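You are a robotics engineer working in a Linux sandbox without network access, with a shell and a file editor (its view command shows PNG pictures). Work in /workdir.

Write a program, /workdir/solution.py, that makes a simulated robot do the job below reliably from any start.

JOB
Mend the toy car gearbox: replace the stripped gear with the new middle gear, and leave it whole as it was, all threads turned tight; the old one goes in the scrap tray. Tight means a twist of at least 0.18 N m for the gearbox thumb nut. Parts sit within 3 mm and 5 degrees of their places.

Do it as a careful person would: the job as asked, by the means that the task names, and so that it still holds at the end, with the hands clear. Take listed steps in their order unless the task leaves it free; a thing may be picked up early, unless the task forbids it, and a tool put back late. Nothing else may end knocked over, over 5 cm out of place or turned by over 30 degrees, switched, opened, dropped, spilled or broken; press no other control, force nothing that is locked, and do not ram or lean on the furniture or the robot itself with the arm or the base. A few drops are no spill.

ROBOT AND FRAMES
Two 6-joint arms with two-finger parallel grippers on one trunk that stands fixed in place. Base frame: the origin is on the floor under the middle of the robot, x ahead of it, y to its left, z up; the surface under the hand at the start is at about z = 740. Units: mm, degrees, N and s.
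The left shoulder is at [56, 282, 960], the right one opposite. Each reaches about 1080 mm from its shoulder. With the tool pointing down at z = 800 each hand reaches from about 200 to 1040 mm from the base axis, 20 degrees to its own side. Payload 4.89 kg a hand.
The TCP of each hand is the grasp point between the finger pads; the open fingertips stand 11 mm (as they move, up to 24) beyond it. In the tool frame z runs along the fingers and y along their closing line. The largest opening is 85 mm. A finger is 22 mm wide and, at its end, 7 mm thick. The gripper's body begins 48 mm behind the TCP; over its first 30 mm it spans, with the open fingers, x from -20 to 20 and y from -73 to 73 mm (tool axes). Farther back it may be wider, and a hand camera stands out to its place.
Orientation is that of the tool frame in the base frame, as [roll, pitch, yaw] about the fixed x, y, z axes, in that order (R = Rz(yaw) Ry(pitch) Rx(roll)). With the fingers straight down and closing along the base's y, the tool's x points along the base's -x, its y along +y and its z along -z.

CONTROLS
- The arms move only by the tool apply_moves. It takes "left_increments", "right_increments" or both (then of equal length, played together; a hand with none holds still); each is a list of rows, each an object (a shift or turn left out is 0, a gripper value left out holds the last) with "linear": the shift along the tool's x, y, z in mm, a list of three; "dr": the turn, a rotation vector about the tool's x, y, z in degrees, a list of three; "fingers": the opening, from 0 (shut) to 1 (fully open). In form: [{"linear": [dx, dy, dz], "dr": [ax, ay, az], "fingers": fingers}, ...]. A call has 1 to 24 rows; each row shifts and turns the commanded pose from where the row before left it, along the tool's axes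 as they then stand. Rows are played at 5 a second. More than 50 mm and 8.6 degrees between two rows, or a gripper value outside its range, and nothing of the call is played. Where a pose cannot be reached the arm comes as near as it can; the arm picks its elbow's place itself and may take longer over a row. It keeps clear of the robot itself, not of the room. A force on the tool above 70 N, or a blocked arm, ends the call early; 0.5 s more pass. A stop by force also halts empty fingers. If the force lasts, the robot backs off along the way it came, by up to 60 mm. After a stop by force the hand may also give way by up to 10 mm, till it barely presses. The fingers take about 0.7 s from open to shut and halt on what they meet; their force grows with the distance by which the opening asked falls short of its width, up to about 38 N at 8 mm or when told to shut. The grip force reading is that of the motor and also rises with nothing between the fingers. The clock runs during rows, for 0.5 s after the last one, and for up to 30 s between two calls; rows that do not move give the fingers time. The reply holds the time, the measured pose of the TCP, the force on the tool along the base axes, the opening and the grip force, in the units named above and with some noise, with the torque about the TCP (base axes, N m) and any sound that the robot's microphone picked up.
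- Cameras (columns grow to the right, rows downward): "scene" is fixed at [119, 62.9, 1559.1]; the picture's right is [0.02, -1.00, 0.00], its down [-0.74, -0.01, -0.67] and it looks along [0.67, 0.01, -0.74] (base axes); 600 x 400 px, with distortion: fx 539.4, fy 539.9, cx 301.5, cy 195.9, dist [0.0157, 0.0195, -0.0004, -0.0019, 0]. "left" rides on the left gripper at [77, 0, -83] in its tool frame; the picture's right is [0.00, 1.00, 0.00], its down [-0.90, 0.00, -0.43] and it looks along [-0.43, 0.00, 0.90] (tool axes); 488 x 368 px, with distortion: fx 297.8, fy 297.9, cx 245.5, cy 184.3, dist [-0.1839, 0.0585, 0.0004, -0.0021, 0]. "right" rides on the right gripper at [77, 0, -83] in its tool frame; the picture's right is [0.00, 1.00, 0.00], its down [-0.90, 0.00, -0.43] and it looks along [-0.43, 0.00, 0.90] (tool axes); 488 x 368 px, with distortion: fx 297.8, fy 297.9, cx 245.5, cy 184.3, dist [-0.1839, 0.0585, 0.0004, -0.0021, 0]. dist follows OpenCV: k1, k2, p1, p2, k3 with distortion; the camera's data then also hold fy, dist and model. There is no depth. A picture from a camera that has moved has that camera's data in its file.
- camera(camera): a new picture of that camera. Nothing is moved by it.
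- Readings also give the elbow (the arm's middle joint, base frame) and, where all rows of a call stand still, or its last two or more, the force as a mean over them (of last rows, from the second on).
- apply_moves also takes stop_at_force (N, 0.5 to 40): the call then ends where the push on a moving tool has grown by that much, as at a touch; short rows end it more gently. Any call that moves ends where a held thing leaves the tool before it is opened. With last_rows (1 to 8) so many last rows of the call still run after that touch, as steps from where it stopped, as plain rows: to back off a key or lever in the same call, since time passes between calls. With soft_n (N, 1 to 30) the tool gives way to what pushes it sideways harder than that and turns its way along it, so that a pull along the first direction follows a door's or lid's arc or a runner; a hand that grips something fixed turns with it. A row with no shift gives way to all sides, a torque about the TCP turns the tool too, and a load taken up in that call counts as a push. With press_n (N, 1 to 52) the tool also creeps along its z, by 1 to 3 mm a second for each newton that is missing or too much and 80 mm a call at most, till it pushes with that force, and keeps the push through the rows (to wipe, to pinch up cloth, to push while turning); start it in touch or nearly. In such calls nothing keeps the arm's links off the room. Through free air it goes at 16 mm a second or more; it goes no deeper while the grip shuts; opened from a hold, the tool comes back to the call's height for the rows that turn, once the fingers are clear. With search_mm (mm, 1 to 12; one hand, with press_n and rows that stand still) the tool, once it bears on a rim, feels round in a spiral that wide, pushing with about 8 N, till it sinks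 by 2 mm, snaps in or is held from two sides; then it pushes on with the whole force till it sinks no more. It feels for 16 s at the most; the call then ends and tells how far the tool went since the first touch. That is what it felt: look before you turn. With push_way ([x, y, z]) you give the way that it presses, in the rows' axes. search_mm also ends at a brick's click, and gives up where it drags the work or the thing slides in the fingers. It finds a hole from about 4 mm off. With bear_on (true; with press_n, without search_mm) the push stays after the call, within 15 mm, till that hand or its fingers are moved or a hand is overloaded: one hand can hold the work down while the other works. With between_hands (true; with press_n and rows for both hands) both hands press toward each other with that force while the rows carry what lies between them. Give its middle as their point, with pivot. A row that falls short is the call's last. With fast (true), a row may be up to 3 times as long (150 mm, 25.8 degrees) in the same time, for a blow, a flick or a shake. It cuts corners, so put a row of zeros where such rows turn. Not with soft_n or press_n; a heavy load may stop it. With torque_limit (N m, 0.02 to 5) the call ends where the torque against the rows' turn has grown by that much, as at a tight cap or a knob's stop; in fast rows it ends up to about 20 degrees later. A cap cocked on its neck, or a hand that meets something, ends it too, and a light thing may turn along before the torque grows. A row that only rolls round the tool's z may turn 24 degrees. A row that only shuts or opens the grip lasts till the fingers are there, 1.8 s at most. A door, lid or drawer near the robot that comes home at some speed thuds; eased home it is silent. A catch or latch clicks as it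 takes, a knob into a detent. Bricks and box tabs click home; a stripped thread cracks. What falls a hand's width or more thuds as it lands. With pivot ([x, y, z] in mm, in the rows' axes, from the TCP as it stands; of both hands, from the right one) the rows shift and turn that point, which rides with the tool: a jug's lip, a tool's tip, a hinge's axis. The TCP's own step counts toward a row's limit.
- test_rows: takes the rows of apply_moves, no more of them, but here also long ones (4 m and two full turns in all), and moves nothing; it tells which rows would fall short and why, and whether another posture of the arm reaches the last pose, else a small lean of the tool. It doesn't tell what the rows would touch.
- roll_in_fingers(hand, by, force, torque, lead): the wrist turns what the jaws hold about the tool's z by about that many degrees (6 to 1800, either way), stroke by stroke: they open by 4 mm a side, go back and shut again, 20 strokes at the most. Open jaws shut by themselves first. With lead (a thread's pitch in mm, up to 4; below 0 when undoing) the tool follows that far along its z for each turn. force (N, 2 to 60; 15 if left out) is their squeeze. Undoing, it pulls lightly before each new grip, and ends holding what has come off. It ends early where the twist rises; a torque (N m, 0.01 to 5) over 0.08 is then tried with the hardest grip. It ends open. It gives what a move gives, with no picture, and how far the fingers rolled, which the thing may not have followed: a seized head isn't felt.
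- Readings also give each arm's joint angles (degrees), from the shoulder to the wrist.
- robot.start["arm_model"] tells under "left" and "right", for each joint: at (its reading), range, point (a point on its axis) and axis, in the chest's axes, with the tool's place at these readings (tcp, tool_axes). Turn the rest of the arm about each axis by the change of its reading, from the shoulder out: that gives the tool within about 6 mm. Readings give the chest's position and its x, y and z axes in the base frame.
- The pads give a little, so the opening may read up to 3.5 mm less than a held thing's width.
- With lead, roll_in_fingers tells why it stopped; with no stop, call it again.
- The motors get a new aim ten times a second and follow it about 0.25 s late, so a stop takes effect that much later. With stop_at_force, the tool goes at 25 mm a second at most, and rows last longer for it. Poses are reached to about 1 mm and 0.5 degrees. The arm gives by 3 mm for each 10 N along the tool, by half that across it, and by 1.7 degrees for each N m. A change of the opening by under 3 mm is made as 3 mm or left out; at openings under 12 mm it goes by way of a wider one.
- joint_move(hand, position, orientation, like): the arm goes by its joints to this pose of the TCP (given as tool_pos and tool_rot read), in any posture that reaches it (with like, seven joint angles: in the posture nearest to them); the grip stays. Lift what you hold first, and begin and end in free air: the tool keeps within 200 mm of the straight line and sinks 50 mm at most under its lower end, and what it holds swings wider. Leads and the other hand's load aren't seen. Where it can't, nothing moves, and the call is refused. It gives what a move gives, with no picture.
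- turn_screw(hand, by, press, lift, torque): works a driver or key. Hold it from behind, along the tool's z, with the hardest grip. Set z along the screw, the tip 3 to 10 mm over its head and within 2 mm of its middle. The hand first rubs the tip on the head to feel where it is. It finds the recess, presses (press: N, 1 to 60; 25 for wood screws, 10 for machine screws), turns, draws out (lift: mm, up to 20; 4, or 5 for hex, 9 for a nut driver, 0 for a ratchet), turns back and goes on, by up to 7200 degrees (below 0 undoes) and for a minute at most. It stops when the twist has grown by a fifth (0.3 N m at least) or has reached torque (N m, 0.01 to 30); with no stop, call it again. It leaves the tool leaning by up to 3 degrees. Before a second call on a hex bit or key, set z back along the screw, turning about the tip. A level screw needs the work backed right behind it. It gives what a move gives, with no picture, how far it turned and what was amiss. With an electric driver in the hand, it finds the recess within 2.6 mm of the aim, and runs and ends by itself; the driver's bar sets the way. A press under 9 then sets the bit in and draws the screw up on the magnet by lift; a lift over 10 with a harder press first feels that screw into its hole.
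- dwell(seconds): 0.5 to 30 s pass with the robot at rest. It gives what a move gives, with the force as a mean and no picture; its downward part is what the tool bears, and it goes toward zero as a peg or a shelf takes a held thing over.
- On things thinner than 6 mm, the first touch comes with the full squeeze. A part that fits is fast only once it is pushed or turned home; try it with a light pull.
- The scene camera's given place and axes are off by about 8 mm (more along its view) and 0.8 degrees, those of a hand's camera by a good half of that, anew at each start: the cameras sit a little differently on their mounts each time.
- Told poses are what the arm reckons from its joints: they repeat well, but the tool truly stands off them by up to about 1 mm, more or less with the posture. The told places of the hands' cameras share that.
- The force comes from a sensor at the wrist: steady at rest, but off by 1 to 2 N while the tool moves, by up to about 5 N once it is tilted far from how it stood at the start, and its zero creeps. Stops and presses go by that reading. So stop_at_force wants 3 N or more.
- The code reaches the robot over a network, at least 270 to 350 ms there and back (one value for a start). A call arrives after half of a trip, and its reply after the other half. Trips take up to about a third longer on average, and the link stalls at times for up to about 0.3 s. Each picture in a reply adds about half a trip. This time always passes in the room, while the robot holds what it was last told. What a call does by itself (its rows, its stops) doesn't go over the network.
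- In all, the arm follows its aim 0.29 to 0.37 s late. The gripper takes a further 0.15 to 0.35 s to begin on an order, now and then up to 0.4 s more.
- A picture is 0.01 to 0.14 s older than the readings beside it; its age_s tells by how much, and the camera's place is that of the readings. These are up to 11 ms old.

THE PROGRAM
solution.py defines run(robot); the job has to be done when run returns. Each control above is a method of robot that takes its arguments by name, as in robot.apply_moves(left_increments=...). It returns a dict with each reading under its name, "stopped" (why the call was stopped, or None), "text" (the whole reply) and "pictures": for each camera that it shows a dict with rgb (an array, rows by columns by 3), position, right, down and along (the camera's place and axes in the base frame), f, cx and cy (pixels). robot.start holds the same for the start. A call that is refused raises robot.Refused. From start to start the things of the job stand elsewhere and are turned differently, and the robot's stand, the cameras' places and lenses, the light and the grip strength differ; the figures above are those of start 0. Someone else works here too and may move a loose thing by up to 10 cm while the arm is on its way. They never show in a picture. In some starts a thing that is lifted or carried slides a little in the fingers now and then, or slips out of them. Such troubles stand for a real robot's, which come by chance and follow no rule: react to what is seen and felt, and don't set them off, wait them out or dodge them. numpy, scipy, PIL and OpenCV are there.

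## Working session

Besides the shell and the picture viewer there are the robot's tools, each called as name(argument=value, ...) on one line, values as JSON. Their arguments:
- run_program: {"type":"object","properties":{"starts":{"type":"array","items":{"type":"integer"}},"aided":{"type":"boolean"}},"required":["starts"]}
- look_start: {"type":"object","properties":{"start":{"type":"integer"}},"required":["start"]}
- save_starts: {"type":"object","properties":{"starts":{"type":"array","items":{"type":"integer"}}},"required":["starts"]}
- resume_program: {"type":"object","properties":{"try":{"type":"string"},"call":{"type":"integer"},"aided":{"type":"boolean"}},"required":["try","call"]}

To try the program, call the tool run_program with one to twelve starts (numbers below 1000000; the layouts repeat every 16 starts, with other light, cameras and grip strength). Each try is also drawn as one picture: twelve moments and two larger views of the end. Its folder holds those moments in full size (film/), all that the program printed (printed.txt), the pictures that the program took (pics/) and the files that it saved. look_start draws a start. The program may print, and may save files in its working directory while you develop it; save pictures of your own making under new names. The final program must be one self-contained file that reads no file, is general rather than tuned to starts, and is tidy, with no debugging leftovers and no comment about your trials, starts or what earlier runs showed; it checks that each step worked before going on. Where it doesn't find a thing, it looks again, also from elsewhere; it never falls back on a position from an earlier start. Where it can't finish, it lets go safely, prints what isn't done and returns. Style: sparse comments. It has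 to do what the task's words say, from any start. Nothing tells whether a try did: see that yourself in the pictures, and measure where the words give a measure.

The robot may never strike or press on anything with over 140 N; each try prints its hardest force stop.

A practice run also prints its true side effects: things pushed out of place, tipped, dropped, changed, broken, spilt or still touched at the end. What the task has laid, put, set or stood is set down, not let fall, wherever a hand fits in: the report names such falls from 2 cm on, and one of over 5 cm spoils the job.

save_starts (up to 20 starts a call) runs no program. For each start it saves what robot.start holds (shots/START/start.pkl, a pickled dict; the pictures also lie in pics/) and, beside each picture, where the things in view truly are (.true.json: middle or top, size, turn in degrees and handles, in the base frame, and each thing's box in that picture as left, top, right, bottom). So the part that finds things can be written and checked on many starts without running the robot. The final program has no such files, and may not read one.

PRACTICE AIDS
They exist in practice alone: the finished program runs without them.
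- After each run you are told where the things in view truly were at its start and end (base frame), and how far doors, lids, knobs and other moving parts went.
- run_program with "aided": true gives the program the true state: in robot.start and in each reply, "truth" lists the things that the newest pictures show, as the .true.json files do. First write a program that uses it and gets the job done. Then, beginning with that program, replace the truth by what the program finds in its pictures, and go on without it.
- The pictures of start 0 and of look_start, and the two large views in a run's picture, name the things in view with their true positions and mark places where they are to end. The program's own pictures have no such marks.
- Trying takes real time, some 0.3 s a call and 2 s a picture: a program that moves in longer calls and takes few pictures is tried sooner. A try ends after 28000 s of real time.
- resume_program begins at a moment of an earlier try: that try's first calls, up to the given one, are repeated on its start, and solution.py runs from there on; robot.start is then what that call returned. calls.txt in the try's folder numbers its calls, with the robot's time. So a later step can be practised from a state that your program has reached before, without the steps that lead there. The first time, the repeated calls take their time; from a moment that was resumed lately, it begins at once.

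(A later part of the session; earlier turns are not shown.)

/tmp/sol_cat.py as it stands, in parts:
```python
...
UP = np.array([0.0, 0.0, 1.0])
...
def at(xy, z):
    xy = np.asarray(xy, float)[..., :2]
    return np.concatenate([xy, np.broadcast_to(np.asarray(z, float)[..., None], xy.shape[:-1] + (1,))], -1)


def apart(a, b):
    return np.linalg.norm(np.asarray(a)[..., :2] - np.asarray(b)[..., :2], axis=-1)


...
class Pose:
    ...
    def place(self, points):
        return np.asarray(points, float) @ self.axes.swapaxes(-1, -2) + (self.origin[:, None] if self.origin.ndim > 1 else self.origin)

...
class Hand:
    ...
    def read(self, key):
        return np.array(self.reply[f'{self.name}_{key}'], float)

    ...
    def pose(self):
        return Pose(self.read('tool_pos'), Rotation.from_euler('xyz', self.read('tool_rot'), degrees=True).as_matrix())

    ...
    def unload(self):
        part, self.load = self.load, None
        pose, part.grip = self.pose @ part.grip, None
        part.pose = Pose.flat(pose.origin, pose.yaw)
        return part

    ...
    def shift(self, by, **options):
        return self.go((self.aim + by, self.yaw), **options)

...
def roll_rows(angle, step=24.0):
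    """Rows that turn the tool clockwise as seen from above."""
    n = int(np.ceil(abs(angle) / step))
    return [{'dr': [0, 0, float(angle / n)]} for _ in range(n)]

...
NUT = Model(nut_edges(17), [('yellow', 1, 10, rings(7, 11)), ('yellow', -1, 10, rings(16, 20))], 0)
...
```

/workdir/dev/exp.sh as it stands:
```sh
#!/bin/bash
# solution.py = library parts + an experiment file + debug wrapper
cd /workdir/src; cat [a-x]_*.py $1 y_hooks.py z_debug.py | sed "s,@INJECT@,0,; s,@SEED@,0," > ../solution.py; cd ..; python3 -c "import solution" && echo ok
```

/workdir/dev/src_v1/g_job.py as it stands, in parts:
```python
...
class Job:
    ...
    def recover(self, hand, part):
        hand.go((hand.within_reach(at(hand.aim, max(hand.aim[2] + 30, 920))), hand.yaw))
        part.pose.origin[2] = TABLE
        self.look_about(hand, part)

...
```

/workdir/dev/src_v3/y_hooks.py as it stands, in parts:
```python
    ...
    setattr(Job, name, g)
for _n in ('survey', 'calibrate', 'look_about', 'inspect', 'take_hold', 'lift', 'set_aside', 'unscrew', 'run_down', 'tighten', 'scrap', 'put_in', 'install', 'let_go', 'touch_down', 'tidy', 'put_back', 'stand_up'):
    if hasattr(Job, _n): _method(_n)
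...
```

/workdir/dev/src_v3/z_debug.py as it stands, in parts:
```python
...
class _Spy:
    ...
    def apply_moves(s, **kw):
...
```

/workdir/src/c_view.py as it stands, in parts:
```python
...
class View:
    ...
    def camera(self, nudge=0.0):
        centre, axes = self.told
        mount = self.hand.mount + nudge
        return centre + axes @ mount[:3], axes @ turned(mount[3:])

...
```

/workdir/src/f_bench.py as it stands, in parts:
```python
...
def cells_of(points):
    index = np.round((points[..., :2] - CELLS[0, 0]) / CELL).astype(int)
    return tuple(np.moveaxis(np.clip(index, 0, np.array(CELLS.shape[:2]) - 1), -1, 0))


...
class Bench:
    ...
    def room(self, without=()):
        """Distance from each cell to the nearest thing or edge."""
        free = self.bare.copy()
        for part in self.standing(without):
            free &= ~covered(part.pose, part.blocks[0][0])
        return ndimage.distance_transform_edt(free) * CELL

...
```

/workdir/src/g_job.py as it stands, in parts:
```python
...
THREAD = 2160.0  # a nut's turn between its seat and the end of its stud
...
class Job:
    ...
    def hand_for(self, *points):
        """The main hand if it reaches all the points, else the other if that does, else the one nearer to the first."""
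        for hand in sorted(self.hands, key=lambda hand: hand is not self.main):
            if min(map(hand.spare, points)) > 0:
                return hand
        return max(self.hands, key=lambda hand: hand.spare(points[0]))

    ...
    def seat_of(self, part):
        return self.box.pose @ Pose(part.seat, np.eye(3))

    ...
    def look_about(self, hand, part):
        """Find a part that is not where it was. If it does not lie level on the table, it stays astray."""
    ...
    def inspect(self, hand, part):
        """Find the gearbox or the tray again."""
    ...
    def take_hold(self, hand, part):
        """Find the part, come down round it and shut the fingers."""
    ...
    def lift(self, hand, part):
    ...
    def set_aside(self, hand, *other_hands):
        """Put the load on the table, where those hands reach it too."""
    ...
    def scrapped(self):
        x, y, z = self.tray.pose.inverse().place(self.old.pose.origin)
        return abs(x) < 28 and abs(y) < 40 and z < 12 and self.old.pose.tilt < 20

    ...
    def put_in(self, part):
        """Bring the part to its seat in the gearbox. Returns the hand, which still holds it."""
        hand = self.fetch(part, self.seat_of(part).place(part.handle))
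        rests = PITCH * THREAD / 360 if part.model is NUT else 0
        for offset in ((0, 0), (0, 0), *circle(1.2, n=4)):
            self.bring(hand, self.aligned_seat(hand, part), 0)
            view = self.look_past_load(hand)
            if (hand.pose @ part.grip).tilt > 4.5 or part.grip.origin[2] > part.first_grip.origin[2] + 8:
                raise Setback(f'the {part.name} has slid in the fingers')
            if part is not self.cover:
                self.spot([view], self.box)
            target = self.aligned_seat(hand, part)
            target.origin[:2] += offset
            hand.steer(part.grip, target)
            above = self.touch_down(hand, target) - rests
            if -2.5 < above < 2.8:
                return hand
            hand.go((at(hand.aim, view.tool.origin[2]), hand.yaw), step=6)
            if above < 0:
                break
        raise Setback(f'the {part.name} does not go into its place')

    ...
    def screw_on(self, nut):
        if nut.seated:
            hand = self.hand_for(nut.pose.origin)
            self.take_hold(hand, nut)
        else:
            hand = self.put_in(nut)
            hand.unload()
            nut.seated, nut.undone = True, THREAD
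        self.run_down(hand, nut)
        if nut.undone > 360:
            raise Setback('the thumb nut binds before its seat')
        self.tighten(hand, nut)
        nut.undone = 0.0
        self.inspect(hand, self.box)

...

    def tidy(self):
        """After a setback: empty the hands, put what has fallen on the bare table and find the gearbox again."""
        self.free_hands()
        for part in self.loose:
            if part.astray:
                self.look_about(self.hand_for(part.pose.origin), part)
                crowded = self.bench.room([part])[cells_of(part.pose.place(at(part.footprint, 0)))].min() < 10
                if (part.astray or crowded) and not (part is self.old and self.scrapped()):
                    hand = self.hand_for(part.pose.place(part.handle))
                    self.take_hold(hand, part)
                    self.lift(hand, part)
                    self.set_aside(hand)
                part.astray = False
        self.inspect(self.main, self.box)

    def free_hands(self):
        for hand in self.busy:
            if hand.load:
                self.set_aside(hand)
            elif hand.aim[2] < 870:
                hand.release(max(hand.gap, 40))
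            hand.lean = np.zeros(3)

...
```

```bash
cd /workdir && sed -n '448,572p' runs/032_start218/log.txt | cut -c1-235 | grep -v "^    search\|^    fit" 
```

```text
296 R 761.6 4 P 714.2 -43.5 855.3 R -180.0 0.1 -151.1 F -0.3 -0.3 -0.3 T 0.07 -0.05 -0.01 gap 40.3 0.1  
>> inspect right gearbox
297 R 765.5 10 P 732.2 -7.8 874.2 R -179.9 0.1 153.2 F 0.1 -0.4 -0.3 T 0.09 0.0 -0.01 gap 85.3 0.0  
298 camera right ['base 734 -8 766 y153 t0', 'middl 722 -2 768 y12 t0', 'drive 688 15 782 y-117 t0', 'cover 735 -8 793 y153 t0', 'nut 612 76 748 y-91 t0', 'nut 715 -43 793 y-105 t0', 'scrap 495 -28 751 y-135 t0']
>> put_in thumb nut
>> take_hold right thumb nut
299 R 769.2 7 P 612.8 75.7 818.0 R -179.9 -0.1 165.2 F -1.1 -0.5 0.1 T 0.1 -0.17 0.0 gap 39.5 0.1  
300 camera right ['base 734 -8 766 y153 t0', 'middl 722 -2 768 y12 t0', 'drive 688 15 782 y-117 t0', 'cover 735 -8 793 y153 t0', 'nut 612 76 748 y-91 t0', 'nut 715 -43 793 y-105 t0', 'strip 494 -28 754 y162 t0', 'scrap 495 -28 751 y-13
301 R 771.6 3 P 612.7 75.7 811.8 R -179.9 -0.2 165.2 F -0.2 0.09 0.38 T 0.01 -0.01 0.0 gap 39.5 0.0  
302 R 774.3 8 P 612.6 75.5 783.8 R -179.9 -0.2 165.2 F 0.08 -0.22 -0.27 T 0.06 0.0 0.01 gap 39.5 0.1  
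303 R 775.7 2 P 612.7 75.5 783.9 R -179.9 -0.2 165.2 F 0.1 -0.4 -0.3 T 0.08 0.01 0.01 gap 39.5 0.1  
304 R 778.2 7 P 612.8 75.7 769.7 R -179.9 -0.2 165.2 F -0.07 -0.09 0.17 T 0.08 -0.02 -0.01 gap 39.5 0.2  
305 R 780.5 3 P 612.9 75.7 769.8 R -179.9 -0.1 165.2 F -0.12 -0.23 0.39 T 0.02 -0.07 -0.01 gap 25.2 39.6  
>> lift right thumb nut
306 R 782.4 4 P 612.8 75.7 782.6 R -179.9 -0.2 165.2 F -0.4 -0.4 -0.1 T 0.08 -0.05 -0.01 gap 25.2 39.8  
307 R 787.1 18 P 752.1 26.8 835.6 R 179.9 0.0 152.9 F -0.7 -0.4 -0.3 T 0.06 -0.11 -0.01 gap 25.2 39.5  
308 camera right ['base 734 -8 766 y153 t0', 'middl 722 -2 768 y12 t0', 'drive 688 15 782 y-117 t0', 'cover 735 -8 793 y153 t0', 'nut 752 27 814 y-103 t0', 'nut 715 -43 793 y-105 t0', 'scrap 495 -28 751 y-135 t0']
309 R 789.3 2 P 752.6 27.9 835.4 R 179.9 0.0 152.9 F -0.7 -0.3 -0.5 T 0.06 -0.13 0.01 gap 25.2 40.1  
310 R 790.7 2 P 753.5 27.3 836.4 R 179.9 0.0 152.9 F -0.6 -0.2 -0.3 T 0.05 -0.11 -0.01 gap 25.2 39.7  
311 R 792.1 2 P 753.5 27.4 836.4 R 179.9 0.0 152.9 F -0.6 -0.1 -0.6 T 0.02 -0.1 0.0 gap 25.2 40.2  
>> touch_down right
312 R 795.0 16 P 753.9 27.5 823.0 R 179.9 0.0 152.9 F -0.4 -0.4 1.1 T 0.03 -0.04 0.01 gap 25.2 39.2 stopped in row 10 (right hand): the force on the tool changed by as much as was asked; the commanded pose now lies on the row's line, a
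313 R 796.5 9 P 753.9 27.6 823.0 R 179.9 0.0 152.9 F -0.5 0.1 1.1 T -0.02 -0.06 0.01 gap 25.2 40.1 stopped in row 3 (right hand): the force on the tool changed by as much as was asked; the commanded pose now lies on the row's line, as 
    above 8.3
>> run_down right thumb nut
314 R 801.0 15 P 752.6 27.4 821.0 R -179.9 -0.2 11.5 F 0.0 -0.14 0.36 T -0.03 -0.01 -0.12 gap 33.5 0.1  
315 R 803.2 4 P 752.5 27.6 819.4 R -179.9 -0.2 11.5 F -0.37 -0.15 0.51 T 0.09 -0.05 -0.01 gap 0.0 32.2  
316 R 805.5 3 P 752.6 27.6 819.5 R 180.0 -0.2 11.5 F -0.33 -0.22 0.52 T 0.03 -0.1 -0.01 gap 48.4 0.0  
317 R 807.4 4 P 752.7 27.7 861.7 R -179.9 -0.2 11.5 F -0.7 0.3 0.0 T -0.02 -0.12 -0.01 gap 48.4 0.0  
!! run_down Setback('the fingers did not get hold of the thumb nut')
>> tidy 
318 R 809.0 3 P 752.6 27.7 861.5 R -179.9 -0.2 11.5 F -0.66 0.23 -0.18 T -0.02 -0.1 -0.01 gap 48.4 0.2  
319 R 810.9 4 P 752.7 27.7 903.6 R 179.7 0.1 11.5 F -0.1 0.3 -0.7 T 0.0 -0.04 -0.02 gap 48.4 0.0  
>> look_about right thumb nut
320 R 813.7 9 P 753.5 27.2 900.2 R 179.8 0.1 -36.4 F -0.2 -0.2 0.0 T 0.05 -0.02 0.0 gap 85.3 0.0  
321 camera right ['base 721 20 766 y175 t0', 'middl 709 21 768 y33 t0', 'drive 671 24 782 y-98 t0', 'cover 722 20 793 y175 t0', 'nut 724 60 799 y-43 t0', 'nut 717 -20 793 y-83 t0', 'strip 494 -28 754 y162 t0', 'scrap 495 -28 751 y-135 
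322 R 819.2 19 P 753.9 27.8 900.3 R 179.9 -0.1 -156.3 F -0.4 -0.5 0.0 T 0.11 -0.07 0.0 gap 85.3 0.1  
323 camera right ['base 721 20 766 y175 t0', 'middl 709 21 768 y33 t0', 'drive 671 24 782 y-98 t0', 'cover 722 20 793 y175 t0', 'nut 724 60 799 y-43 t0', 'nut 717 -20 793 y-83 t0', 'scrap 495 -28 751 y-135 t0']
324 R 824.6 19 P 753.9 28.0 900.2 R -179.8 0.1 83.4 F 0.0 0.1 0.3 T 0.01 0.0 -0.01 gap 85.3 0.1  
325 camera right ['base 721 20 766 y175 t0', 'middl 709 21 768 y33 t0', 'drive 671 24 782 y-98 t0', 'cover 722 20 793 y175 t0', 'nut 724 60 799 y-43 t0', 'nut 717 -20 793 y-83 t0', 'strip 494 -28 754 y162 t0', 'scrap 495 -28 751 y-135 
326 R 827.2 4 P 723.7 59.6 900.0 R -179.9 0.2 86.4 F -0.2 -0.5 -0.3 T 0.12 -0.07 0.0 gap 85.3 0.1  
327 camera right ['base 721 20 766 y175 t0', 'middl 709 21 768 y33 t0', 'drive 671 24 782 y-98 t0', 'cover 722 20 793 y175 t0', 'nut 724 60 799 y-43 t0', 'nut 717 -20 793 y-83 t0', 'strip 494 -28 754 y162 t0', 'scrap 495 -28 751 y-135 
328 R 832.6 19 P 723.7 59.4 899.7 R -179.9 0.2 -153.6 F -0.3 -1.1 0.1 T 0.19 -0.07 0.0 gap 85.3 0.1  
329 camera right ['base 721 20 766 y175 t0', 'middl 709 21 768 y33 t0', 'drive 671 24 782 y-98 t0', 'cover 722 20 793 y175 t0', 'nut 724 60 799 y-43 t0', 'nut 717 -20 793 y-83 t0', 'scrap 495 -28 751 y-135 t0']
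330 R 838.1 19 P 723.8 59.5 899.9 R -179.9 -0.1 -33.3 F 0.5 -0.1 0.4 T 0.06 0.07 0.01 gap 85.3 0.0  
331 camera right ['base 721 20 766 y175 t0', 'middl 709 21 768 y33 t0', 'drive 671 24 782 y-98 t0', 'cover 722 20 793 y175 t0', 'nut 724 60 799 y-43 t0', 'nut 717 -20 793 y-83 t0', 'strip 494 -28 754 y162 t0', 'scrap 495 -28 751 y-135 
    tumble NUT (723.8 59.7 794.0 y-57.1 t0.0) -> (723.8 59.2 795.0 y-57.1 t2.3) score 0.94
>> take_hold right thumb nut
332 R 842.4 12 P 723.5 62.1 867.0 R -179.5 -2.3 -102.1 F -0.6 -0.5 0.2 T 0.09 -0.08 0.02 gap 52.5 0.0  
333 R 844.1 3 P 723.5 62.1 867.0 R -179.5 -2.3 -102.1 F -0.52 -0.25 0.47 T 0.03 -0.08 0.03 gap 52.5 0.1  
334 R 846.8 8 P 723.9 61.1 838.3 R -179.5 -2.3 -102.1 F -0.11 -0.12 0.36 T 0.06 -0.04 0.0 gap 52.5 0.1  
335 R 849.6 9 P 723.5 60.4 820.4 R -179.5 -2.3 -102.1 F 0.21 -0.24 0.66 T 0.07 0.01 0.01 gap 52.5 0.1  
336 R 852.0 3 P 723.5 60.4 820.5 R -179.5 -2.3 -102.1 F 0.33 -0.26 0.83 T 0.06 0.03 -0.01 gap 25.5 39.8  
>> lift right thumb nut
337 R 853.6 3 P 723.4 59.9 828.5 R -179.6 -2.1 -102.1 F -0.3 0.4 -5.1 T 0.08 0.04 -0.02 gap 25.5 39.7  
>> set_aside right
338 R 857.0 9 P 780.4 84.8 812.8 R -179.7 0.3 -102.3 F -8.3 -3.3 23.6 T -0.05 0.07 -0.1 gap 25.5 39.6  
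>> touch_down right
339 R 859.0 24 P 781.2 85.3 809.2 R -179.8 0.3 -102.4 F 0.2 0.5 0.5 T 0.17 -0.11 -0.06 gap 25.5 39.5 stopped in row 6 (right hand): the force on the tool changed by as much as was asked; the commanded pose now lies on the row's line, a
340 R 860.5 24 P 780.4 84.8 809.4 R -179.8 0.3 -102.3 F -0.1 -0.2 -1.7 T 0.19 -0.1 0.01 gap 25.5 39.5 stopped in row 3 (right hand): the force on the tool changed by as much as was asked; the commanded pose now lies on the row's line, 
    above 43.9
341 R 862.9 2 P 780.0 84.1 824.0 R 180.0 -0.1 -102.3 F -0.4 -0.4 0.0 T 0.08 -0.08 0.02 gap 25.2 40.0  
342 R 868.7 21 P 630.5 84.6 807.2 R -176.5 0.6 -102.3 F 13.6 -2.4 53.8 T -0.48 -1.03 0.12 gap 25.2 39.6  
>> touch_down right
343 R 870.0 24 P 629.6 84.9 808.3 R -176.4 0.6 -102.2 F -2.2 0.7 5.3 T -0.15 -0.06 -0.03 gap 25.2 39.7 stopped in row 2 (right hand): the force on the tool changed by as much as was asked; the commanded pose now lies on the row's line,
344 R 871.6 24 P 630.5 84.6 808.1 R -176.6 0.7 -102.3 F -1.0 0.3 1.3 T -0.02 -0.11 -0.01 gap 25.2 39.6 stopped in row 3 (right hand): the force on the tool changed by as much as was asked; the commanded pose now lies on the row's line,
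    above 42.6
345 R 873.1 2 P 630.8 84.8 823.3 R 179.7 -0.2 -102.3 F -0.1 -0.9 -0.4 T 0.16 -0.04 0.0 gap 25.2 39.6  
346 R 877.4 9 P 556.9 83.3 781.1 R 179.7 -0.2 -102.3 F -0.1 -0.6 -0.1 T 0.14 -0.03 -0.01 gap 25.2 39.8  
>> touch_down right
347 R 880.6 13 P 556.8 83.5 764.2 R 179.8 -0.2 -102.3 F 0.1 -0.7 1.4 T 0.14 -0.02 0.0 gap 25.2 39.9 stopped in row 11 (right hand): the force on the tool changed by as much as was asked; the commanded pose now lies on the row's line, a
    above -1.3
>> let_go right
348 R 882.7 3 P 556.8 83.5 764.2 R 179.7 -0.2 -102.3 F 0.17 -0.49 0.6 T 0.07 0.01 0.0 gap 40.0 0.1  
349 R 884.6 4 P 556.7 83.7 806.4 R 179.9 -0.1 -102.3 F -0.1 -0.3 -0.6 T 0.06 -0.03 0.01 gap 40.0 0.0  
>> inspect right gearbox
350 R 890.2 19 P 734.9 -7.8 875.3 R 179.7 -0.2 153.1 F -0.7 0.4 0.5 T -0.05 -0.09 0.01 gap 85.3 0.0  
351 camera right ['base 725 47 766 y177 t0', 'middl 712 48 768 y35 t0', 'drive 674 50 782 y-96 t0', 'cover 726 48 793 y177 t0', 'nut 557 83 748 y-35 t0', 'nut 722 7 793 y-81 t0', 'scrap 495 -28 751 y-135 t0']
>> look_about right gearbox
352 R 894.6 12 P 735.2 -7.5 901.3 R 179.9 -0.2 81.8 F -0.5 -0.8 -0.4 T 0.14 -0.1 -0.02 gap 85.3 0.0  
353 camera right ['base 725 47 766 y177 t0', 'middl 712 48 768 y35 t0', 'drive 674 50 782 y-96 t0', 'cover 726 48 793 y177 t0', 'nut 557 83 748 y-35 t0', 'nut 722 7 793 y-81 t0', 'strip 494 -28 754 y162 t0', 'scrap 495 -28 751 y-135 t0
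354 R 899.8 18 P 735.1 -7.3 900.8 R -180.0 0.1 -158.3 F -0.4 0.0 0.1 T 0.03 -0.06 0.0 gap 85.3 0.1  
355 camera right ['base 725 47 766 y177 t0', 'middl 712 48 768 y35 t0', 'drive 674 50 782 y-96 t0', 'cover 726 48 793 y177 t0', 'nut 557 83 748 y-35 t0', 'nut 722 7 793 y-81 t0', 'scrap 495 -28 751 y-135 t0']
356 R 905.0 18 P 734.8 -7.4 901.0 R 179.9 0.2 -38.3 F -0.8 -0.6 0.0 T 0.11 -0.13 -0.01 gap 85.3 0.1  
357 camera right ['base 725 47 766 y177 t0', 'middl 712 48 768 y35 t0', 'drive 674 50 782 y-96 t0', 'cover 726 48 793 y177 t0', 'nut 557 83 748 y-35 t0', 'nut 722 7 793 y-81 t0', 'strip 494 -28 754 y162 t0', 'scrap 495 -28 751 y-135 t0
358 R 911.1 22 P 725.4 47.3 874.6 R -179.9 -0.2 176.7 F -0.1 -0.2 -0.1 T 0.02 -0.01 0.0 gap 85.3 0.1  
359 camera right ['base 725 47 766 y177 t0', 'middl 712 48 768 y35 t0', 'drive 674 50 782 y-96 t0', 'cover 726 48 793 y177 t0', 'nut 557 83 748 y-35 t0', 'nut 722 7 793 y-81 t0', 'scrap 495 -28 751 y-135 t0']
```

```bash
cd /workdir && sed -n '232,280p' runs/032_start216/log.txt | cut -c1-235
```

```text
165 R 413.7 24 P 389.3 -63.4 779.1 R 179.8 0.1 -60.0 F 0.6 -0.9 1.2 T 0.15 0.03 0.01 gap 22.7 39.5 stopped in row 23 (right hand): the force on the tool changed by as much as was asked; the commanded pose now lies on the row's line, as
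    above 0.4
>> let_go right
166 R 415.7 3 P 389.2 -63.5 779.1 R 179.8 0.1 -60.0 F 0.54 -0.9 0.87 T 0.14 0.06 0.02 gap 36.5 0.0  
167 R 417.4 4 P 389.3 -63.4 821.0 R 180.0 0.1 -60.0 F 0.3 -0.4 -0.3 T 0.07 0.04 0.0 gap 36.5 0.0  
>> inspect right scrap tray
168 R 421.8 13 P 388.9 -64.0 875.0 R 179.9 0.1 -135.4 F 0.5 -0.6 0.0 T 0.08 0.05 0.01 gap 85.1 0.1  
169 camera right ['base 555 -162 766 y-100 t0', 'middl 685 18 750 y151 t0', 'drive 596 -325 754 y-100 t0', 'cover 565 61 786 y-100 t0', 'nut 445 -172 748 y23 t0', 'nut 661 -173 748 y19 t0', 'strip 389 -63 754 y-78 t0', 'scrap 389 -63 7
    search TRAY -> (388.8 -65.6 740.0 y44.7 t0.0) score 0.83
    fit TRAY (388.8 -65.6 740.0 y44.7 t0.0) -> (388.8 -63.8 740.0 y45.0 t0.0) share 0.81
    fit TRAY (388.8 -63.6 740.0 y44.7 t0.0) -> (388.8 -63.8 740.0 y45.0 t0.0) share 0.81
    search OLD_GEAR -> (390.7 -63.5 744.0 y-78.0 t0.0) score 0.74
>> install new gear
>> put_in new gear
>> take_hold right new gear
170 R 426.2 11 P 690.3 19.8 815.9 R -180.0 0.3 -126.2 F 0.1 -0.7 0.5 T 0.12 0.0 0.01 gap 36.5 0.1  
171 camera right ['base 555 -162 766 y-100 t0', 'middl 685 18 750 y151 t0', 'drive 596 -325 754 y-100 t0', 'cover 565 61 786 y-100 t0', 'nut 445 -172 748 y23 t0', 'nut 661 -173 748 y19 t0', 'scrap 389 -63 751 y-135 t0']
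    search NEW_GEAR -> (686.0 20.0 740.0 y0.0 t0.0) score 0.60
    fit NEW_GEAR (685.2 17.8 740.0 y-3.2 t0.0) -> (684.8 18.1 740.0 y-3.4 t0.0) share 0.74
    fit NEW_GEAR (684.8 18.1 740.0 y-29.1 t0.0) -> (684.8 18.1 740.0 y-29.2 t0.0) share 0.91
    fit NEW_GEAR (687.0 20.8 740.0 y3.2 t0.0) -> (686.9 20.5 740.0 y3.0 t0.0) share 0.14
    fit NEW_GEAR (686.9 20.5 740.0 y-9.8 t0.0) -> (687.0 20.5 740.0 y-10.0 t0.0) share 0.14
172 R 428.3 3 P 684.4 18.6 815.7 R -179.8 0.1 -119.2 F 0.42 -0.54 0.55 T 0.06 0.07 0.01 gap 36.5 0.0  
173 R 430.9 8 P 684.9 18.5 788.5 R -179.8 0.1 -119.2 F 0.47 -0.43 0.9 T 0.05 0.03 0.01 gap 36.5 0.1  
174 R 432.2 2 P 684.9 18.5 788.5 R -179.8 0.1 -119.2 F 0.4 -0.4 0.9 T 0.07 0.05 0.02 gap 36.5 0.0  
175 R 433.6 2 P 684.8 17.4 788.5 R -179.8 0.1 -119.2 F 0.3 -0.4 1.0 T 0.07 0.03 0.01 gap 36.5 0.0  
176 R 435.0 2 P 684.6 18.4 788.7 R 179.8 -0.2 -119.2 F 0.6 -0.5 0.7 T 0.06 0.08 0.01 gap 36.5 0.1  
177 R 437.3 7 P 684.7 18.4 774.4 R 179.8 -0.2 -119.2 F 0.22 -0.38 0.81 T 0.07 0.02 0.01 gap 36.5 0.0  
178 R 439.5 3 P 684.7 18.4 774.6 R 179.8 -0.2 -119.2 F 0.13 -0.37 0.94 T 0.04 -0.01 0.02 gap 22.7 39.8  
>> lift right new gear
179 R 441.3 4 P 684.4 18.5 787.9 R 179.8 -0.2 -119.2 F 0.3 -0.5 -0.4 T 0.09 0.01 0.02 gap 22.7 39.5  
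180 R 447.1 24 P 552.8 -174.6 840.1 R 180.0 0.1 -113.2 F 0.7 -0.7 0.1 T 0.12 0.09 0.0 gap 22.7 39.8  
181 R 448.2 1 P 552.8 -174.7 840.0 R 180.0 0.1 -112.7 F 0.64 -0.34 0.23 T 0.07 0.1 0.02 gap 22.7 39.4  
182 camera right ['base 555 -162 766 y-100 t0', 'middl 553 -175 815 y157 t0', 'drive 596 -325 754 y-100 t0', 'cover 565 61 786 y-100 t0', 'nut 445 -172 748 y23 t0', 'nut 661 -173 748 y19 t0', 'strip 389 -63 754 y-78 t0', 'scrap 389 -63
    fit NEW_GEAR (552.9 -174.8 804.4 y-22.7 t0.4) -> (552.5 -174.7 804.9 y-22.6 t0.4) share 0.82
    search OPEN_BOX -> (551.1 -159.7 740.0 y-100.1 t0.0) score 0.38
    fit OPEN_BOX (551.1 -159.7 740.0 y-100.1 t0.0) -> (555.1 -161.7 740.0 y-100.2 t0.0) share 0.96
    fit OPEN_BOX (555.1 -161.7 740.0 y-100.1 t0.0) -> (555.1 -161.7 740.0 y-100.2 t0.0) share 0.96
183 R 450.1 2 P 552.8 -174.6 839.9 R -180.0 0.1 -113.2 F 0.7 -0.2 0.3 T 0.04 0.09 0.0 gap 22.7 40.0  
>> touch_down right
184 R 455.8 24 P 553.3 -174.9 792.0 R -180.0 0.1 -113.2 F 0.3 -0.3 0.7 T 0.04 0.03 0.03 gap 22.7 39.7  
185 R 457.3 4 P 553.5 -174.8 790.0 R -180.0 0.1 -113.2 F 0.6 0.0 1.4 T 0.02 0.04 0.02 gap 22.7 39.7 stopped in row 3 (right hand): the force on the tool changed by as much as was asked; the commanded pose now lies on the row's line, as
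    above -3.1
186 R 460.3 10 P 553.5 -174.8 840.4 R -180.0 0.1 -113.2 F 0.3 -0.6 0.2 T 0.09 0.04 0.01 gap 22.7 39.8  
!! put_in Setback('the new gear does not go into its place')
>> tidy 
>> set_aside right
187 R 465.1 19 P 692.4 -92.0 789.7 R -180.0 0.1 -113.2 F 0.0 -0.5 0.0 T 0.08 -0.02 0.01 gap 22.7 39.9  
>> touch_down right
```

```bash
cd /workdir && sed -n '280,284p' runs/032_start216/log.txt | cut -c1-150; python3 - <<'E'
import glob,re,numpy as np
Z=[];P={}
for d in sorted(glob.glob('/workdir/runs/0[23][25679]_start*')):
    try: L=open(d+'/log.txt').read().split('\n')
    except: continue
    tag=''
    for i,l in enumerate(L):
        if l.startswith('>>'): tag=l
        m=re.match(r'\d+ [LR] \S+ (\d+) P .* F (\S+) (\S+) (\S+) T (\S+) (\S+) (\S+) gap (\S+)',l)
        if not m: continue
        if ('tighten' in tag or 'run_down' in tag or 'unscrew' in tag) and 32<float(m[8])<36: Z.append((float(m[7]),d[-12:],i))
        if tag.startswith('>> lift') and L[i-1].startswith('>> lift'): P.setdefault(tag.split(' ',3)[3],[]).append((float(m[4]),d[-12:],i))
z=np.array([x[0] for x in Z]); print(len(z),np.percentile(z,[0,0.5,5,50,95,99.5,100])); print([x for x in Z if abs(x[0])>0.055])
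for k,v in P.items(): print(k,len(v),np.percentile([x[0] for x in v],[0,2,50,98,100]),sorted(v)[:2])
E
```

```text
>> touch_down right
188 R 468.2 12 P 692.3 -91.8 772.0 R -180.0 0.1 -113.2 F -0.7 -0.73 4.7 T 0.05 0.01 0.01 gap 22.7 39.6 stopped in row 12 (right hand): the force on th
    above -3.1
>> let_go right
189 R 470.4 3 P 692.3 -91.8 772.0 R -180.0 0.1 -113.2 F 0.07 -0.4 1.07 T 0.06 0.02 0.01 gap 36.5 0.0  
1596 [-0.12 -0.04 -0.02  0.    0.02  0.06  0.08]
[(0.06, '026_start122', 394), (0.06, '026_start122', 444), (0.06, '027_start126', 70), (0.06, '027_start126', 120), (0.06, '027_start126', 567), (0.06, '027_start126', 570), (0.07, '027_start126', 576), (0.07, '027_start126', 579), (0.06, '027_start126', 628), (0.07, '027_start126', 634), (0.08, '027_start126', 646), (-0.06, '027_start128', 735), (-0.12, '032_start218', 482)]
thumb nut 207 [-5.1   -1.288 -0.4    0.8    1.2  ] [(-5.1, '032_start218', 531), (-1.6, '026_start114', 120)]
cover 118 [-4.5   -4.2   -3.2   -2.034 -1.5  ] [(-4.5, '026_start115', 320), (-4.3, '027_start131', 188)]
drive gear 106 [-1.6  -1.59 -0.5   0.5   0.7 ] [(-1.6, '025_start108', 281), (-1.6, '026_start115', 284)]
stripped gear 61 [-1.3  -1.28 -0.6   0.6   1.1 ] [(-1.3, '025_start103', 188), (-1.3, '025_start109', 195)]
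new gear 52 [-1.4   -1.398 -0.45   0.69   0.9  ] [(-1.4, '025_start109', 234), (-1.4, '032_start220', 261)]
```

```bash
cd /workdir && cat > /tmp/e.py <<'E'


def run(robot):
    def show(tag):
        r = robot.camera(camera='right')
        print(tag, [(t['name'][-9:], t.get('centre'), t.get('yaw')) for t in r.get('truth') or [] if 'base' in t['name'] or 'nut' in t['name']])
    def mv(rows):
        r = robot.apply_moves(right_increments=rows); print('   ', r['time'], r['right_tool_pos'], r['right_tool_rot'], r['right_wrist_force'], r['right_ft_torque'], r['right_finger_gap'], r['right_joint angles'][-1])
    print(robot.start['right_joint angles']); show('start')
    mv([{'linear': [0, 0, 2]}, {'fingers': 0.4}]); show('open')
    for _ in range(5):
        mv(roll_rows(-44)); show('rolled')
E
dev/exp.sh /tmp/e.py; sed -n '311,316p' runs/032_start218/calls.txt
```

```text
ok
311 792.1 s apply_moves
312 795.0 s apply_moves
313 796.5 s apply_moves
314 801.0 s apply_moves
315 803.2 s apply_moves
316 805.5 s apply_moves
```

resume_program(try="032_start218", call=313, aided=true)

```text
start 218: the program ran to its end; ended at 810 s after 13 calls; force stops 0; side effects: drive cover is still touched; drive nut0 is still touched; picture: runs/033_start218/film.png
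truly, at the start (base frame, mm): gearbox base middle [731.0, -7.0, 766.0], turned 150.0 degrees; middle gear middle [811.0, 130.0, 750.0], turned 176.0 degrees; drive gear middle [686.0, 18.0, 782.0], turned 150.0 degrees; gearbox cover middle [731.0, -7.0, 793.0], turned 150.0 degrees; gearbox thumb nut middle [750.0, 28.0, 793.0], turned 150.0 degrees; gearbox thumb nut middle [710.0, -41.0, 793.0], turned 150.0 degrees; scrap tray inside top [495.0, -28.0, 744.0], turned -135.0 degrees; circuit breaker middle [986.0, 180.0, 777.0], turned -135.0 degrees; circuit breaker middle [1017.0, 221.0, 777.0], turned -135.0 degrees; scrap tray middle [495.0, -28.0, 751.0], turned -135.0 degrees; circuit breaker middle [1056.0, 252.0, 777.0], turned -135.0 degrees
truly, at the end (base frame, mm): gearbox base middle [723.0, 20.0, 766.0], turned 172.0 degrees; middle gear middle [711.0, 22.0, 768.0], turned 31.0 degrees; drive gear middle [673.0, 27.0, 782.0], turned -101.0 degrees; gearbox cover middle [724.0, 20.0, 793.0], turned 172.0 degrees; gearbox thumb nut middle [728.0, 60.0, 799.0], turned -53.0 degrees; stripped gear middle [494.0, -28.0, 754.0], turned 162.0 degrees; scrap tray inside top [495.0, -28.0, 744.0], turned -135.0 degrees; scrap tray middle [495.0, -28.0, 751.0], turned -135.0 degrees; circuit breaker middle [986.0, 180.0, 777.0], turned -135.0 degrees; gearbox leaflet middle [957.0, -199.0, 873.0], turned -153.0 degrees; circuit breaker middle [1017.0, 221.0, 777.0], turned -135.0 degrees; earth leakage switch middle [1103.0, 127.0, 777.0], turned -135.0 degrees; circuit breaker middle [1056.0, 252.0, 777.0], turned -135.0 degrees; blank module middle [1151.0, 178.0, 773.0], turned -135.0 degrees; circuit breaker middle [1089.0, 290.0, 777.0], turned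 -135.0 degrees
[23.5, 54.9, 0.0, 55.9, 110.9, 89.9, 50.6]
start [('rbox base', [734.0, -8.0, 766.0], 153.0), ('thumb nut', [753.0, 28.0, 801.0], -103.0), ('thumb nut', [715.0, -43.0, 793.0], -105.0)]
    798.7 [753.3, 27.3, 820.4] [179.9, 0.0, 152.9] [-0.6, 0.1, 0.3] [0.02, -0.11, 0.0] 34.1 50.6
open [('rbox base', [745.0, -12.0, 766.0], 148.0), ('thumb nut', [765.0, 23.0, 799.0], -75.0), ('thumb nut', [723.0, -46.0, 793.0], -110.0)]
    800.7 [753.2, 26.9, 820.5] [179.9, 0.0, -163.0] [-1.0, -0.5, -0.1] [-0.13, -0.02, -0.04] 34.1 6.4
rolled [('rbox base', [747.0, -8.0, 766.0], 147.0), ('thumb nut', [769.0, 26.0, 799.0], -76.0), ('thumb nut', [724.0, -41.0, 793.0], -111.0)]
    802.7 [753.4, 26.4, 820.8] [179.9, 0.0, -119.0] [-0.6, -1.7, 0.2] [-0.01, -0.12, -0.02] 34.1 -37.6
rolled [('rbox base', [750.0, 9.0, 766.0], 140.0), ('thumb nut', [775.0, 40.0, 799.0], -83.0), ('thumb nut', [723.0, -21.0, 793.0], -118.0)]
    804.9 [753.4, 26.5, 821.0] [180.0, 0.0, -75.0] [0.4, -1.7, 0.3] [0.06, -0.13, -0.03] 34.1 -81.6
rolled [('rbox base', [745.0, 23.0, 766.0], 143.0), ('thumb nut', [768.0, 56.0, 799.0], -80.0), ('thumb nut', [720.0, -8.0, 793.0], -115.0)]
    807.0 [753.5, 26.6, 821.1] [180.0, -0.1, -31.2] [0.5, -0.5, 0.0] [0.03, -0.13, -0.03] 34.1 -125.3
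rolled [('rbox base', [731.0, 31.0, 766.0], 147.0), ('thumb nut', [752.0, 65.0, 799.0], -76.0), ('thumb nut', [709.0, -2.0, 793.0], -111.0)]
    809.0 [752.9, 27.4, 821.4] [180.0, 0.0, 13.0] [0.2, -0.4, 0.5] [0.04, 0.05, -0.17] 33.5 -169.5
rolled [('rbox base', [723.0, 20.0, 766.0], 172.0), ('thumb nut', [728.0, 60.0, 799.0], -53.0), ('thumb nut', [717.0, -20.0, 793.0], -86.0)]
```

```bash
cd /workdir && python3 - <<'E'
import glob,re,numpy as np
A={}
for d in sorted(glob.glob('/workdir/runs/0[23][25679]_start*')):
    try: L=open(d+'/log.txt').read().split('\n')
    except: continue
    cur=None
    for i,l in enumerate(L):
        if l.startswith('>> put_in'): cur=l[10:]
        if l.startswith(('>> set_aside','>> tidy','>> scrap')): cur=None
        if l.startswith('    above') and cur: A.setdefault(cur,[]).append((float(l.split()[1]),d[-12:],i+1))
for k,v in A.items():
    v.sort(); print(k,len(v),np.percentile([x[0] for x in v],[5,25,50,75,95]).round(1)); print('    ',v[:4]); print('    ',v[-9:])
E
sed -n '468,472p' runs/032_start218/log.txt | cut -c1-200
cat > /tmp/e.py <<'E'


def run(robot):
    def show(tag):
        r = robot.camera(camera='right')
        print(tag, [(t['name'][-9:], t.get('centre'), t.get('yaw'), t.get('tilt')) for t in r.get('truth') or [] if 'base' in t['name'] or 'nut' in t['name']])
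    def mv(rows):
        r = robot.apply_moves(right_increments=rows); print('   ', r['time'], r['right_tool_pos'], r['right_tool_rot'], r['right_wrist_force'], r['right_ft_torque'], r['right_finger_gap'], r['right_joint angles'][-1])
    show('start')
    mv([{}] * 10); show('wait')
    for _ in range(3):
        mv([{'linear': [0, 0, 1]}, {}, {}]); show('down')
    mv([{'fingers': 0.4}]); show('open')
E
dev/exp.sh /tmp/e.py
```

```text
new gear 51 [-1.1 -0.   0.3  0.5  0.9]
     [(-3.1, '032_start216', 274), (-1.7, '027_start123', 351), (-1.3, '025_start106', 251), (-0.9, '029_start202', 278)]
     [(0.7, '032_start215', 256), (0.8, '025_start105', 245), (0.8, '026_start117', 253), (0.8, '027_start131', 557), (0.8, '029_start208', 272), (0.9, '026_start114', 239), (0.9, '032_start220', 273), (1.0, '032_start217', 264), (1.1, '026_start122', 247)]
drive gear 52 [-0.4 -0.1  0.3  0.7  1.5]
     [(-5.9, '029_start202', 321), (-0.6, '026_start116', 280), (-0.5, '026_start117', 296), (-0.3, '029_start202', 366)]
     [(0.8, '032_start222', 301), (0.9, '025_start105', 283), (1.0, '032_start215', 293), (1.1, '026_start118', 280), (1.1, '029_start209', 309), (1.3, '032_start217', 304), (1.7, '032_start223', 296), (2.2, '027_start131', 598), (22.5, '026_start114', 276)]
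cover 50 [-0.5  0.1  0.2  0.5  0.9]
     [(-2.7, '027_start131', 763), (-1.6, '026_start120', 314), (-0.6, '032_start212', 359), (-0.4, '032_start222', 358)]
     [(0.6, '027_start131', 850), (0.6, '032_start216', 423), (0.6, '032_start221', 348), (0.7, '/022_start14', 327), (0.7, '025_start111', 313), (0.9, '025_start109', 324), (0.9, '026_start112', 309), (0.9, '026_start115', 329), (1.0, '032_start215', 347)]
thumb nut 97 [5.9 6.3 6.6 7.3 8. ]
     [(4.9, '025_start105', 360), (5.3, '026_start116', 411), (5.7, '029_start208', 473), (5.9, '025_start101', 352)]
     [(7.8, '029_start211', 485), (7.9, '032_start212', 389), (8.0, '026_start119', 335), (8.0, '032_start220', 405), (8.1, '025_start100', 397), (8.1, '025_start110', 356), (8.1, '026_start120', 348), (8.3, '032_start218', 481), (8.9, '025_start105', 347)]
306 R 782.4 4 P 612.8 75.7 782.6 R -179.9 -0.2 165.2 F -0.4 -0.4 -0.1 T 0.08 -0.05 -0.01 gap 25.2 39.8  
307 R 787.1 18 P 752.1 26.8 835.6 R 179.9 0.0 152.9 F -0.7 -0.4 -0.3 T 0.06 -0.11 -0.01 gap 25.2 39.5  
308 camera right ['base 734 -8 766 y153 t0', 'middl 722 -2 768 y12 t0', 'drive 688 15 782 y-117 t0', 'cover 735 -8 793 y153 t0', 'nut 752 27 814 y-103 t0', 'nut 715 -43 793 y-105 t0', 'scrap 495 -28 7
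    fit NUT (752.0 27.0 805.8 y-57.1 t0.2) -> (752.0 26.9 805.9 y-57.1 t0.2) share 0.51
    search COVERED_BOX -> (732.4 -8.2 740.0 y150.0 t0.0) score 0.63
ok
```

resume_program(try="032_start218", call=313, aided=true)

```text
start 218: the program ran to its end; ended at 810 s after 11 calls; force stops 0; side effects: none; picture: runs/034_start218/film.png
truly, at the start (base frame, mm): gearbox base middle [731.0, -7.0, 766.0], turned 150.0 degrees; middle gear middle [811.0, 130.0, 750.0], turned 176.0 degrees; drive gear middle [686.0, 18.0, 782.0], turned 150.0 degrees; gearbox cover middle [731.0, -7.0, 793.0], turned 150.0 degrees; gearbox thumb nut middle [750.0, 28.0, 793.0], turned 150.0 degrees; gearbox thumb nut middle [710.0, -41.0, 793.0], turned 150.0 degrees; scrap tray inside top [495.0, -28.0, 744.0], turned -135.0 degrees; circuit breaker middle [986.0, 180.0, 777.0], turned -135.0 degrees; circuit breaker middle [1017.0, 221.0, 777.0], turned -135.0 degrees; scrap tray middle [495.0, -28.0, 751.0], turned -135.0 degrees; circuit breaker middle [1056.0, 252.0, 777.0], turned -135.0 degrees
truly, at the end (base frame, mm): gearbox base middle [736.0, -9.0, 766.0], turned 151.0 degrees; drive gear middle [692.0, 16.0, 782.0], turned -121.0 degrees; gearbox cover middle [737.0, -9.0, 793.0], turned 151.0 degrees; gearbox thumb nut middle [754.0, 27.0, 799.0], turned -100.0 degrees; gearbox thumb nut middle [716.0, -43.0, 793.0], turned -107.0 degrees; stripped gear middle [494.0, -28.0, 754.0], turned 162.0 degrees; scrap tray inside top [495.0, -28.0, 744.0], turned -135.0 degrees; scrap tray middle [495.0, -28.0, 751.0], turned -135.0 degrees; circuit breaker middle [986.0, 180.0, 777.0], turned -135.0 degrees; gearbox leaflet middle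 [957.0, -199.0, 873.0], turned -153.0 degrees; circuit breaker middle [1017.0, 221.0, 777.0], turned -135.0 degrees; earth leakage switch middle [1103.0, 127.0, 777.0], turned -135.0 degrees; circuit breaker middle [1056.0, 252.0, 777.0], turned -135.0 degrees; blank module middle [1151.0, 178.0, 773.0], turned -135.0 degrees; circuit breaker middle [1089.0, 290.0, 777.0], turned -135.0 degrees
start [('rbox base', [734.0, -8.0, 766.0], 153.0, 0), ('thumb nut', [753.0, 28.0, 801.0], -103.0, 0), ('thumb nut', [715.0, -43.0, 793.0], -105.0, 0)]
    800.1 [754.0, 27.6, 823.0] [179.9, 0.0, 152.9] [-0.4, 0.2, 0.4] [0.0, -0.04, 0.01] 25.2 50.6
wait [('rbox base', [734.0, -8.0, 766.0], 153.0, 0), ('thumb nut', [754.0, 28.0, 801.0], -103.0, 0), ('thumb nut', [715.0, -43.0, 793.0], -105.0, 0)]
    802.3 [753.2, 27.4, 821.2] [179.8, 0.0, 152.9] [-0.6, -0.6, -0.9] [0.21, -0.07, 0.01] 24.7 50.5
down [('rbox base', [736.0, -9.0, 766.0], 151.0, 0), ('thumb nut', [754.0, 27.0, 799.0], -100.0, 0), ('thumb nut', [716.0, -43.0, 793.0], -107.0, 0)]
    804.5 [753.2, 27.4, 821.2] [179.8, 0.0, 152.9] [-0.1, -1.2, -0.3] [0.21, 0.0, 0.01] 24.7 50.6
down [('rbox base', [736.0, -9.0, 766.0], 151.0, 0), ('thumb nut', [754.0, 27.0, 799.0], -100.0, 0), ('thumb nut', [716.0, -43.0, 793.0], -107.0, 0)]
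    806.7 [753.3, 27.4, 821.1] [179.8, 0.0, 152.9] [-0.5, -1.1, 2.9] [0.18, -0.07, 0.0] 24.7 50.6
down [('rbox base', [736.0, -9.0, 766.0], 151.0, 0), ('thumb nut', [754.0, 27.0, 799.0], -100.0, 0), ('thumb nut', [716.0, -43.0, 793.0], -107.0, 0)]
    809.0 [753.3, 27.1, 820.1] [179.8, 0.0, 152.9] [0.3, -0.5, 0.1] [0.1, 0.01, -0.01] 34.1 50.6
open [('rbox base', [736.0, -9.0, 766.0], 151.0, 0), ('thumb nut', [754.0, 27.0, 799.0], -100.0, 0), ('thumb nut', [716.0, -43.0, 793.0], -107.0, 0)]
```

```bash
cd /workdir && python3 - <<'E'
def sub(f,a,b):
    s=open('src/'+f).read(); assert s.count(a)==1,(f,a,s.count(a)); open('src/'+f,'w').write(s.replace(a,b))
sub('g_job.py',"if -2.5 < above < 2.8:","if -4 < above < 2.8:")
sub('g_job.py',"""            hand = self.put_in(nut)
            hand.unload()
""","""            hand = self.put_in(nut)
            # Let go before it has caught its thread, the nut can jolt the gearbox aside.
            hand.shift(-UP * 3.5, step=1.2, still=3)
            hand.unload()
""")
sub('g_job.py',"""        self.free_hands()
        for part in self.loose:
            if part.astray:
                self.look_about(self.hand_for(part.pose.origin), part)
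                crowded = self.bench.room([part])[cells_of(part.pose.place(at(part.footprint, 0)))].min() < 10
                if (part.astray or crowded) and not (part is self.old and self.scrapped()):
                    hand = self.hand_for(part.pose.place(part.handle))
                    self.take_hold(hand, part)
                    self.lift(hand, part)
                    self.set_aside(hand)
                part.astray = False
        self.inspect(self.main, self.box)
""","""        self.free_hands()
        for part in self.loose:
            if part.astray:
                self.recover(part)
                part.astray = False
        self.inspect(self.main, self.box)
""")
sub('g_job.py','''    def tidy(self):
        """After a setback: empty the hands, put what has fallen on the bare table and find the gearbox again."""
''','''    def recover(self, part):
        """Find a part that has got away, and lay it on the bare table unless it can stay where it is."""
        if self.cover.seated:
            self.inspect(self.main, self.box)
        self.look_about(self.hand_for(part.pose.origin), part)
        crowded = self.bench.room([part])[cells_of(part.pose.place(at(part.footprint, 0)))].min() < 10
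        if part.model is NUT and self.cover.seated and apart(part.pose.origin, self.seat_of(part).origin) < 4:
            part.pose, part.seated, part.undone = self.seat_of(part), True, THREAD
        elif (part.astray or crowded) and not (part is self.old and self.scrapped()):
            hand = self.hand_for(part.pose.place(part.handle))
            self.take_hold(hand, part)
            self.lift(hand, part)
            self.set_aside(hand)

    def tidy(self):
        """After a setback: empty the hands, see to what has fallen and find the gearbox again."""
''')
sub('y_hooks.py',"'stand_up')","'stand_up', 'recover')")
E
cat /tmp/t2.py
```

```text
import sys,time; sys.path.insert(0,'/workdir/dev')
from cases import *
m=load(*'abcdefg'); from sol import *
SOL={'thumb nut':('yellow',[(circle(12.4,n=12),6,17),(circle(6.5,n=12),0,6)],NUT,8.5),
 'stripped gear':('khaki',[(circle(28.5,n=16),0,8),(circle(10.5,n=12),8,20)],OLD_GEAR,10),
 'new gear':('white',[(circle(28.5,n=16),0,8),(circle(10.5,n=12),8,20)],NEW_GEAR,10),
 'drive gear':('red',[(circle(28.5,n=16),0,8),(circle(10.5,n=12),8,28)],DRIVE_GEAR,14),
 'cover':('dark',[(oblong(178,104)[::7],0,39)],COVER,46.5)}
DARK=float(sys.argv[2]) if len(sys.argv)>2 else 0.7
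def overlap(views,colour,solids,poses):
    scores=np.zeros(len(poses.origin))
    for view in views:
        gain=(2*view.colours[colour]-1+(DARK*view.colours['dark'] if colour!='dark' else 0))*view.clear
        pixels=[view.project(poses.place(np.vstack([at(o,a),at(o,b)])),widest=np.inf) for o,a,b in solids]
        allp=np.concatenate(pixels,1); lo=np.clip(allp.min((0,1)),0,gain.shape[::-1]).astype(int); hi=np.clip(allp.max((0,1))+2,0,gain.shape[::-1]).astype(int)
        crop=gain[lo[1]:hi[1],lo[0]:hi[0]]
        if not crop.size: continue
        for k in range(len(scores)):
            mask=np.zeros(crop.shape,np.uint8)
            for p in pixels: cv2.fillConvexPoly(mask,cv2.convexHull(((p[k]-lo)*16).astype(np.int32)),1,shift=4)
            scores[k]+=crop[mask>0].sum()
    return scores
def tumble2(views,colour,solids,pose,cover):
    rng=np.random.default_rng(0); o,a,b=solids[0]; mid=UP*(a+b)/2
    def climb(pose,spreads):
        for mm,deg in spreads:
            ch=rng.normal(size=(150,6))*[mm,mm,1.5*mm,deg,deg,deg/3*cover]; ch[0]=0
            P=nudged(pose,ch,Pose(pose.place(mid),np.eye(3))); s=overlap(views,colour,solids,P); k=s.argmax(); pose=Pose(P.origin[k],P.axes[k])
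        return pose,s[k]
    if cover: return climb(pose,[(5,10),(5,10),(3,6),(3,6),(2,3),(1,2)])
    pose,_=climb(pose,[(3,50),(3,50),(3,25),(2,25),(2,12)])
    flipped=pose@Pose(2*mid,turned([180,0,0]))
    r=[climb(p,[(2,12),(1.5,8),(1,5),(0.5,3)]) for p in (pose,flipped)]
    best=max(r,key=lambda h:h[1]); return best[0],abs(r[0][1]-r[1][1])/best[1]
ims=[]
for r,d,name,g,t in cases(m):
    if sys.argv[1] not in name: continue
    colour,solids,model,cz=SOL[name]; V=[rview(r,x) for x in g]; P=np.array(g[0]['read'][g[0]['cam']+'_tool_pos'])
    c0=np.array(t['centre']); yaws=t['yaw']+steps(30,3) if name=='cover' else [0]
    p0,s0=max((search(V,model,c0+[3,-4,0],30,2,yaws,z) for z in TABLE+np.arange(0,55,9)),key=lambda h:h[1])
    t0=time.time(); p,s=tumble2(V,colour,solids,p0,name=='cover'); dt=time.time()-t0
    po=tumble(V,model,p0)[0]
    print('%s %-8s true t%3d | flat %.2f | new t%3d err %s margin %.3f | old t%3d err %s %.1fs'%(d,name[:8],t['tilt'],s0,p.tilt,np.round(p.place([0,0,cz])-c0).astype(int),s,po.tilt,np.round(po.place([0,0,cz])-c0).astype(int),dt))
```

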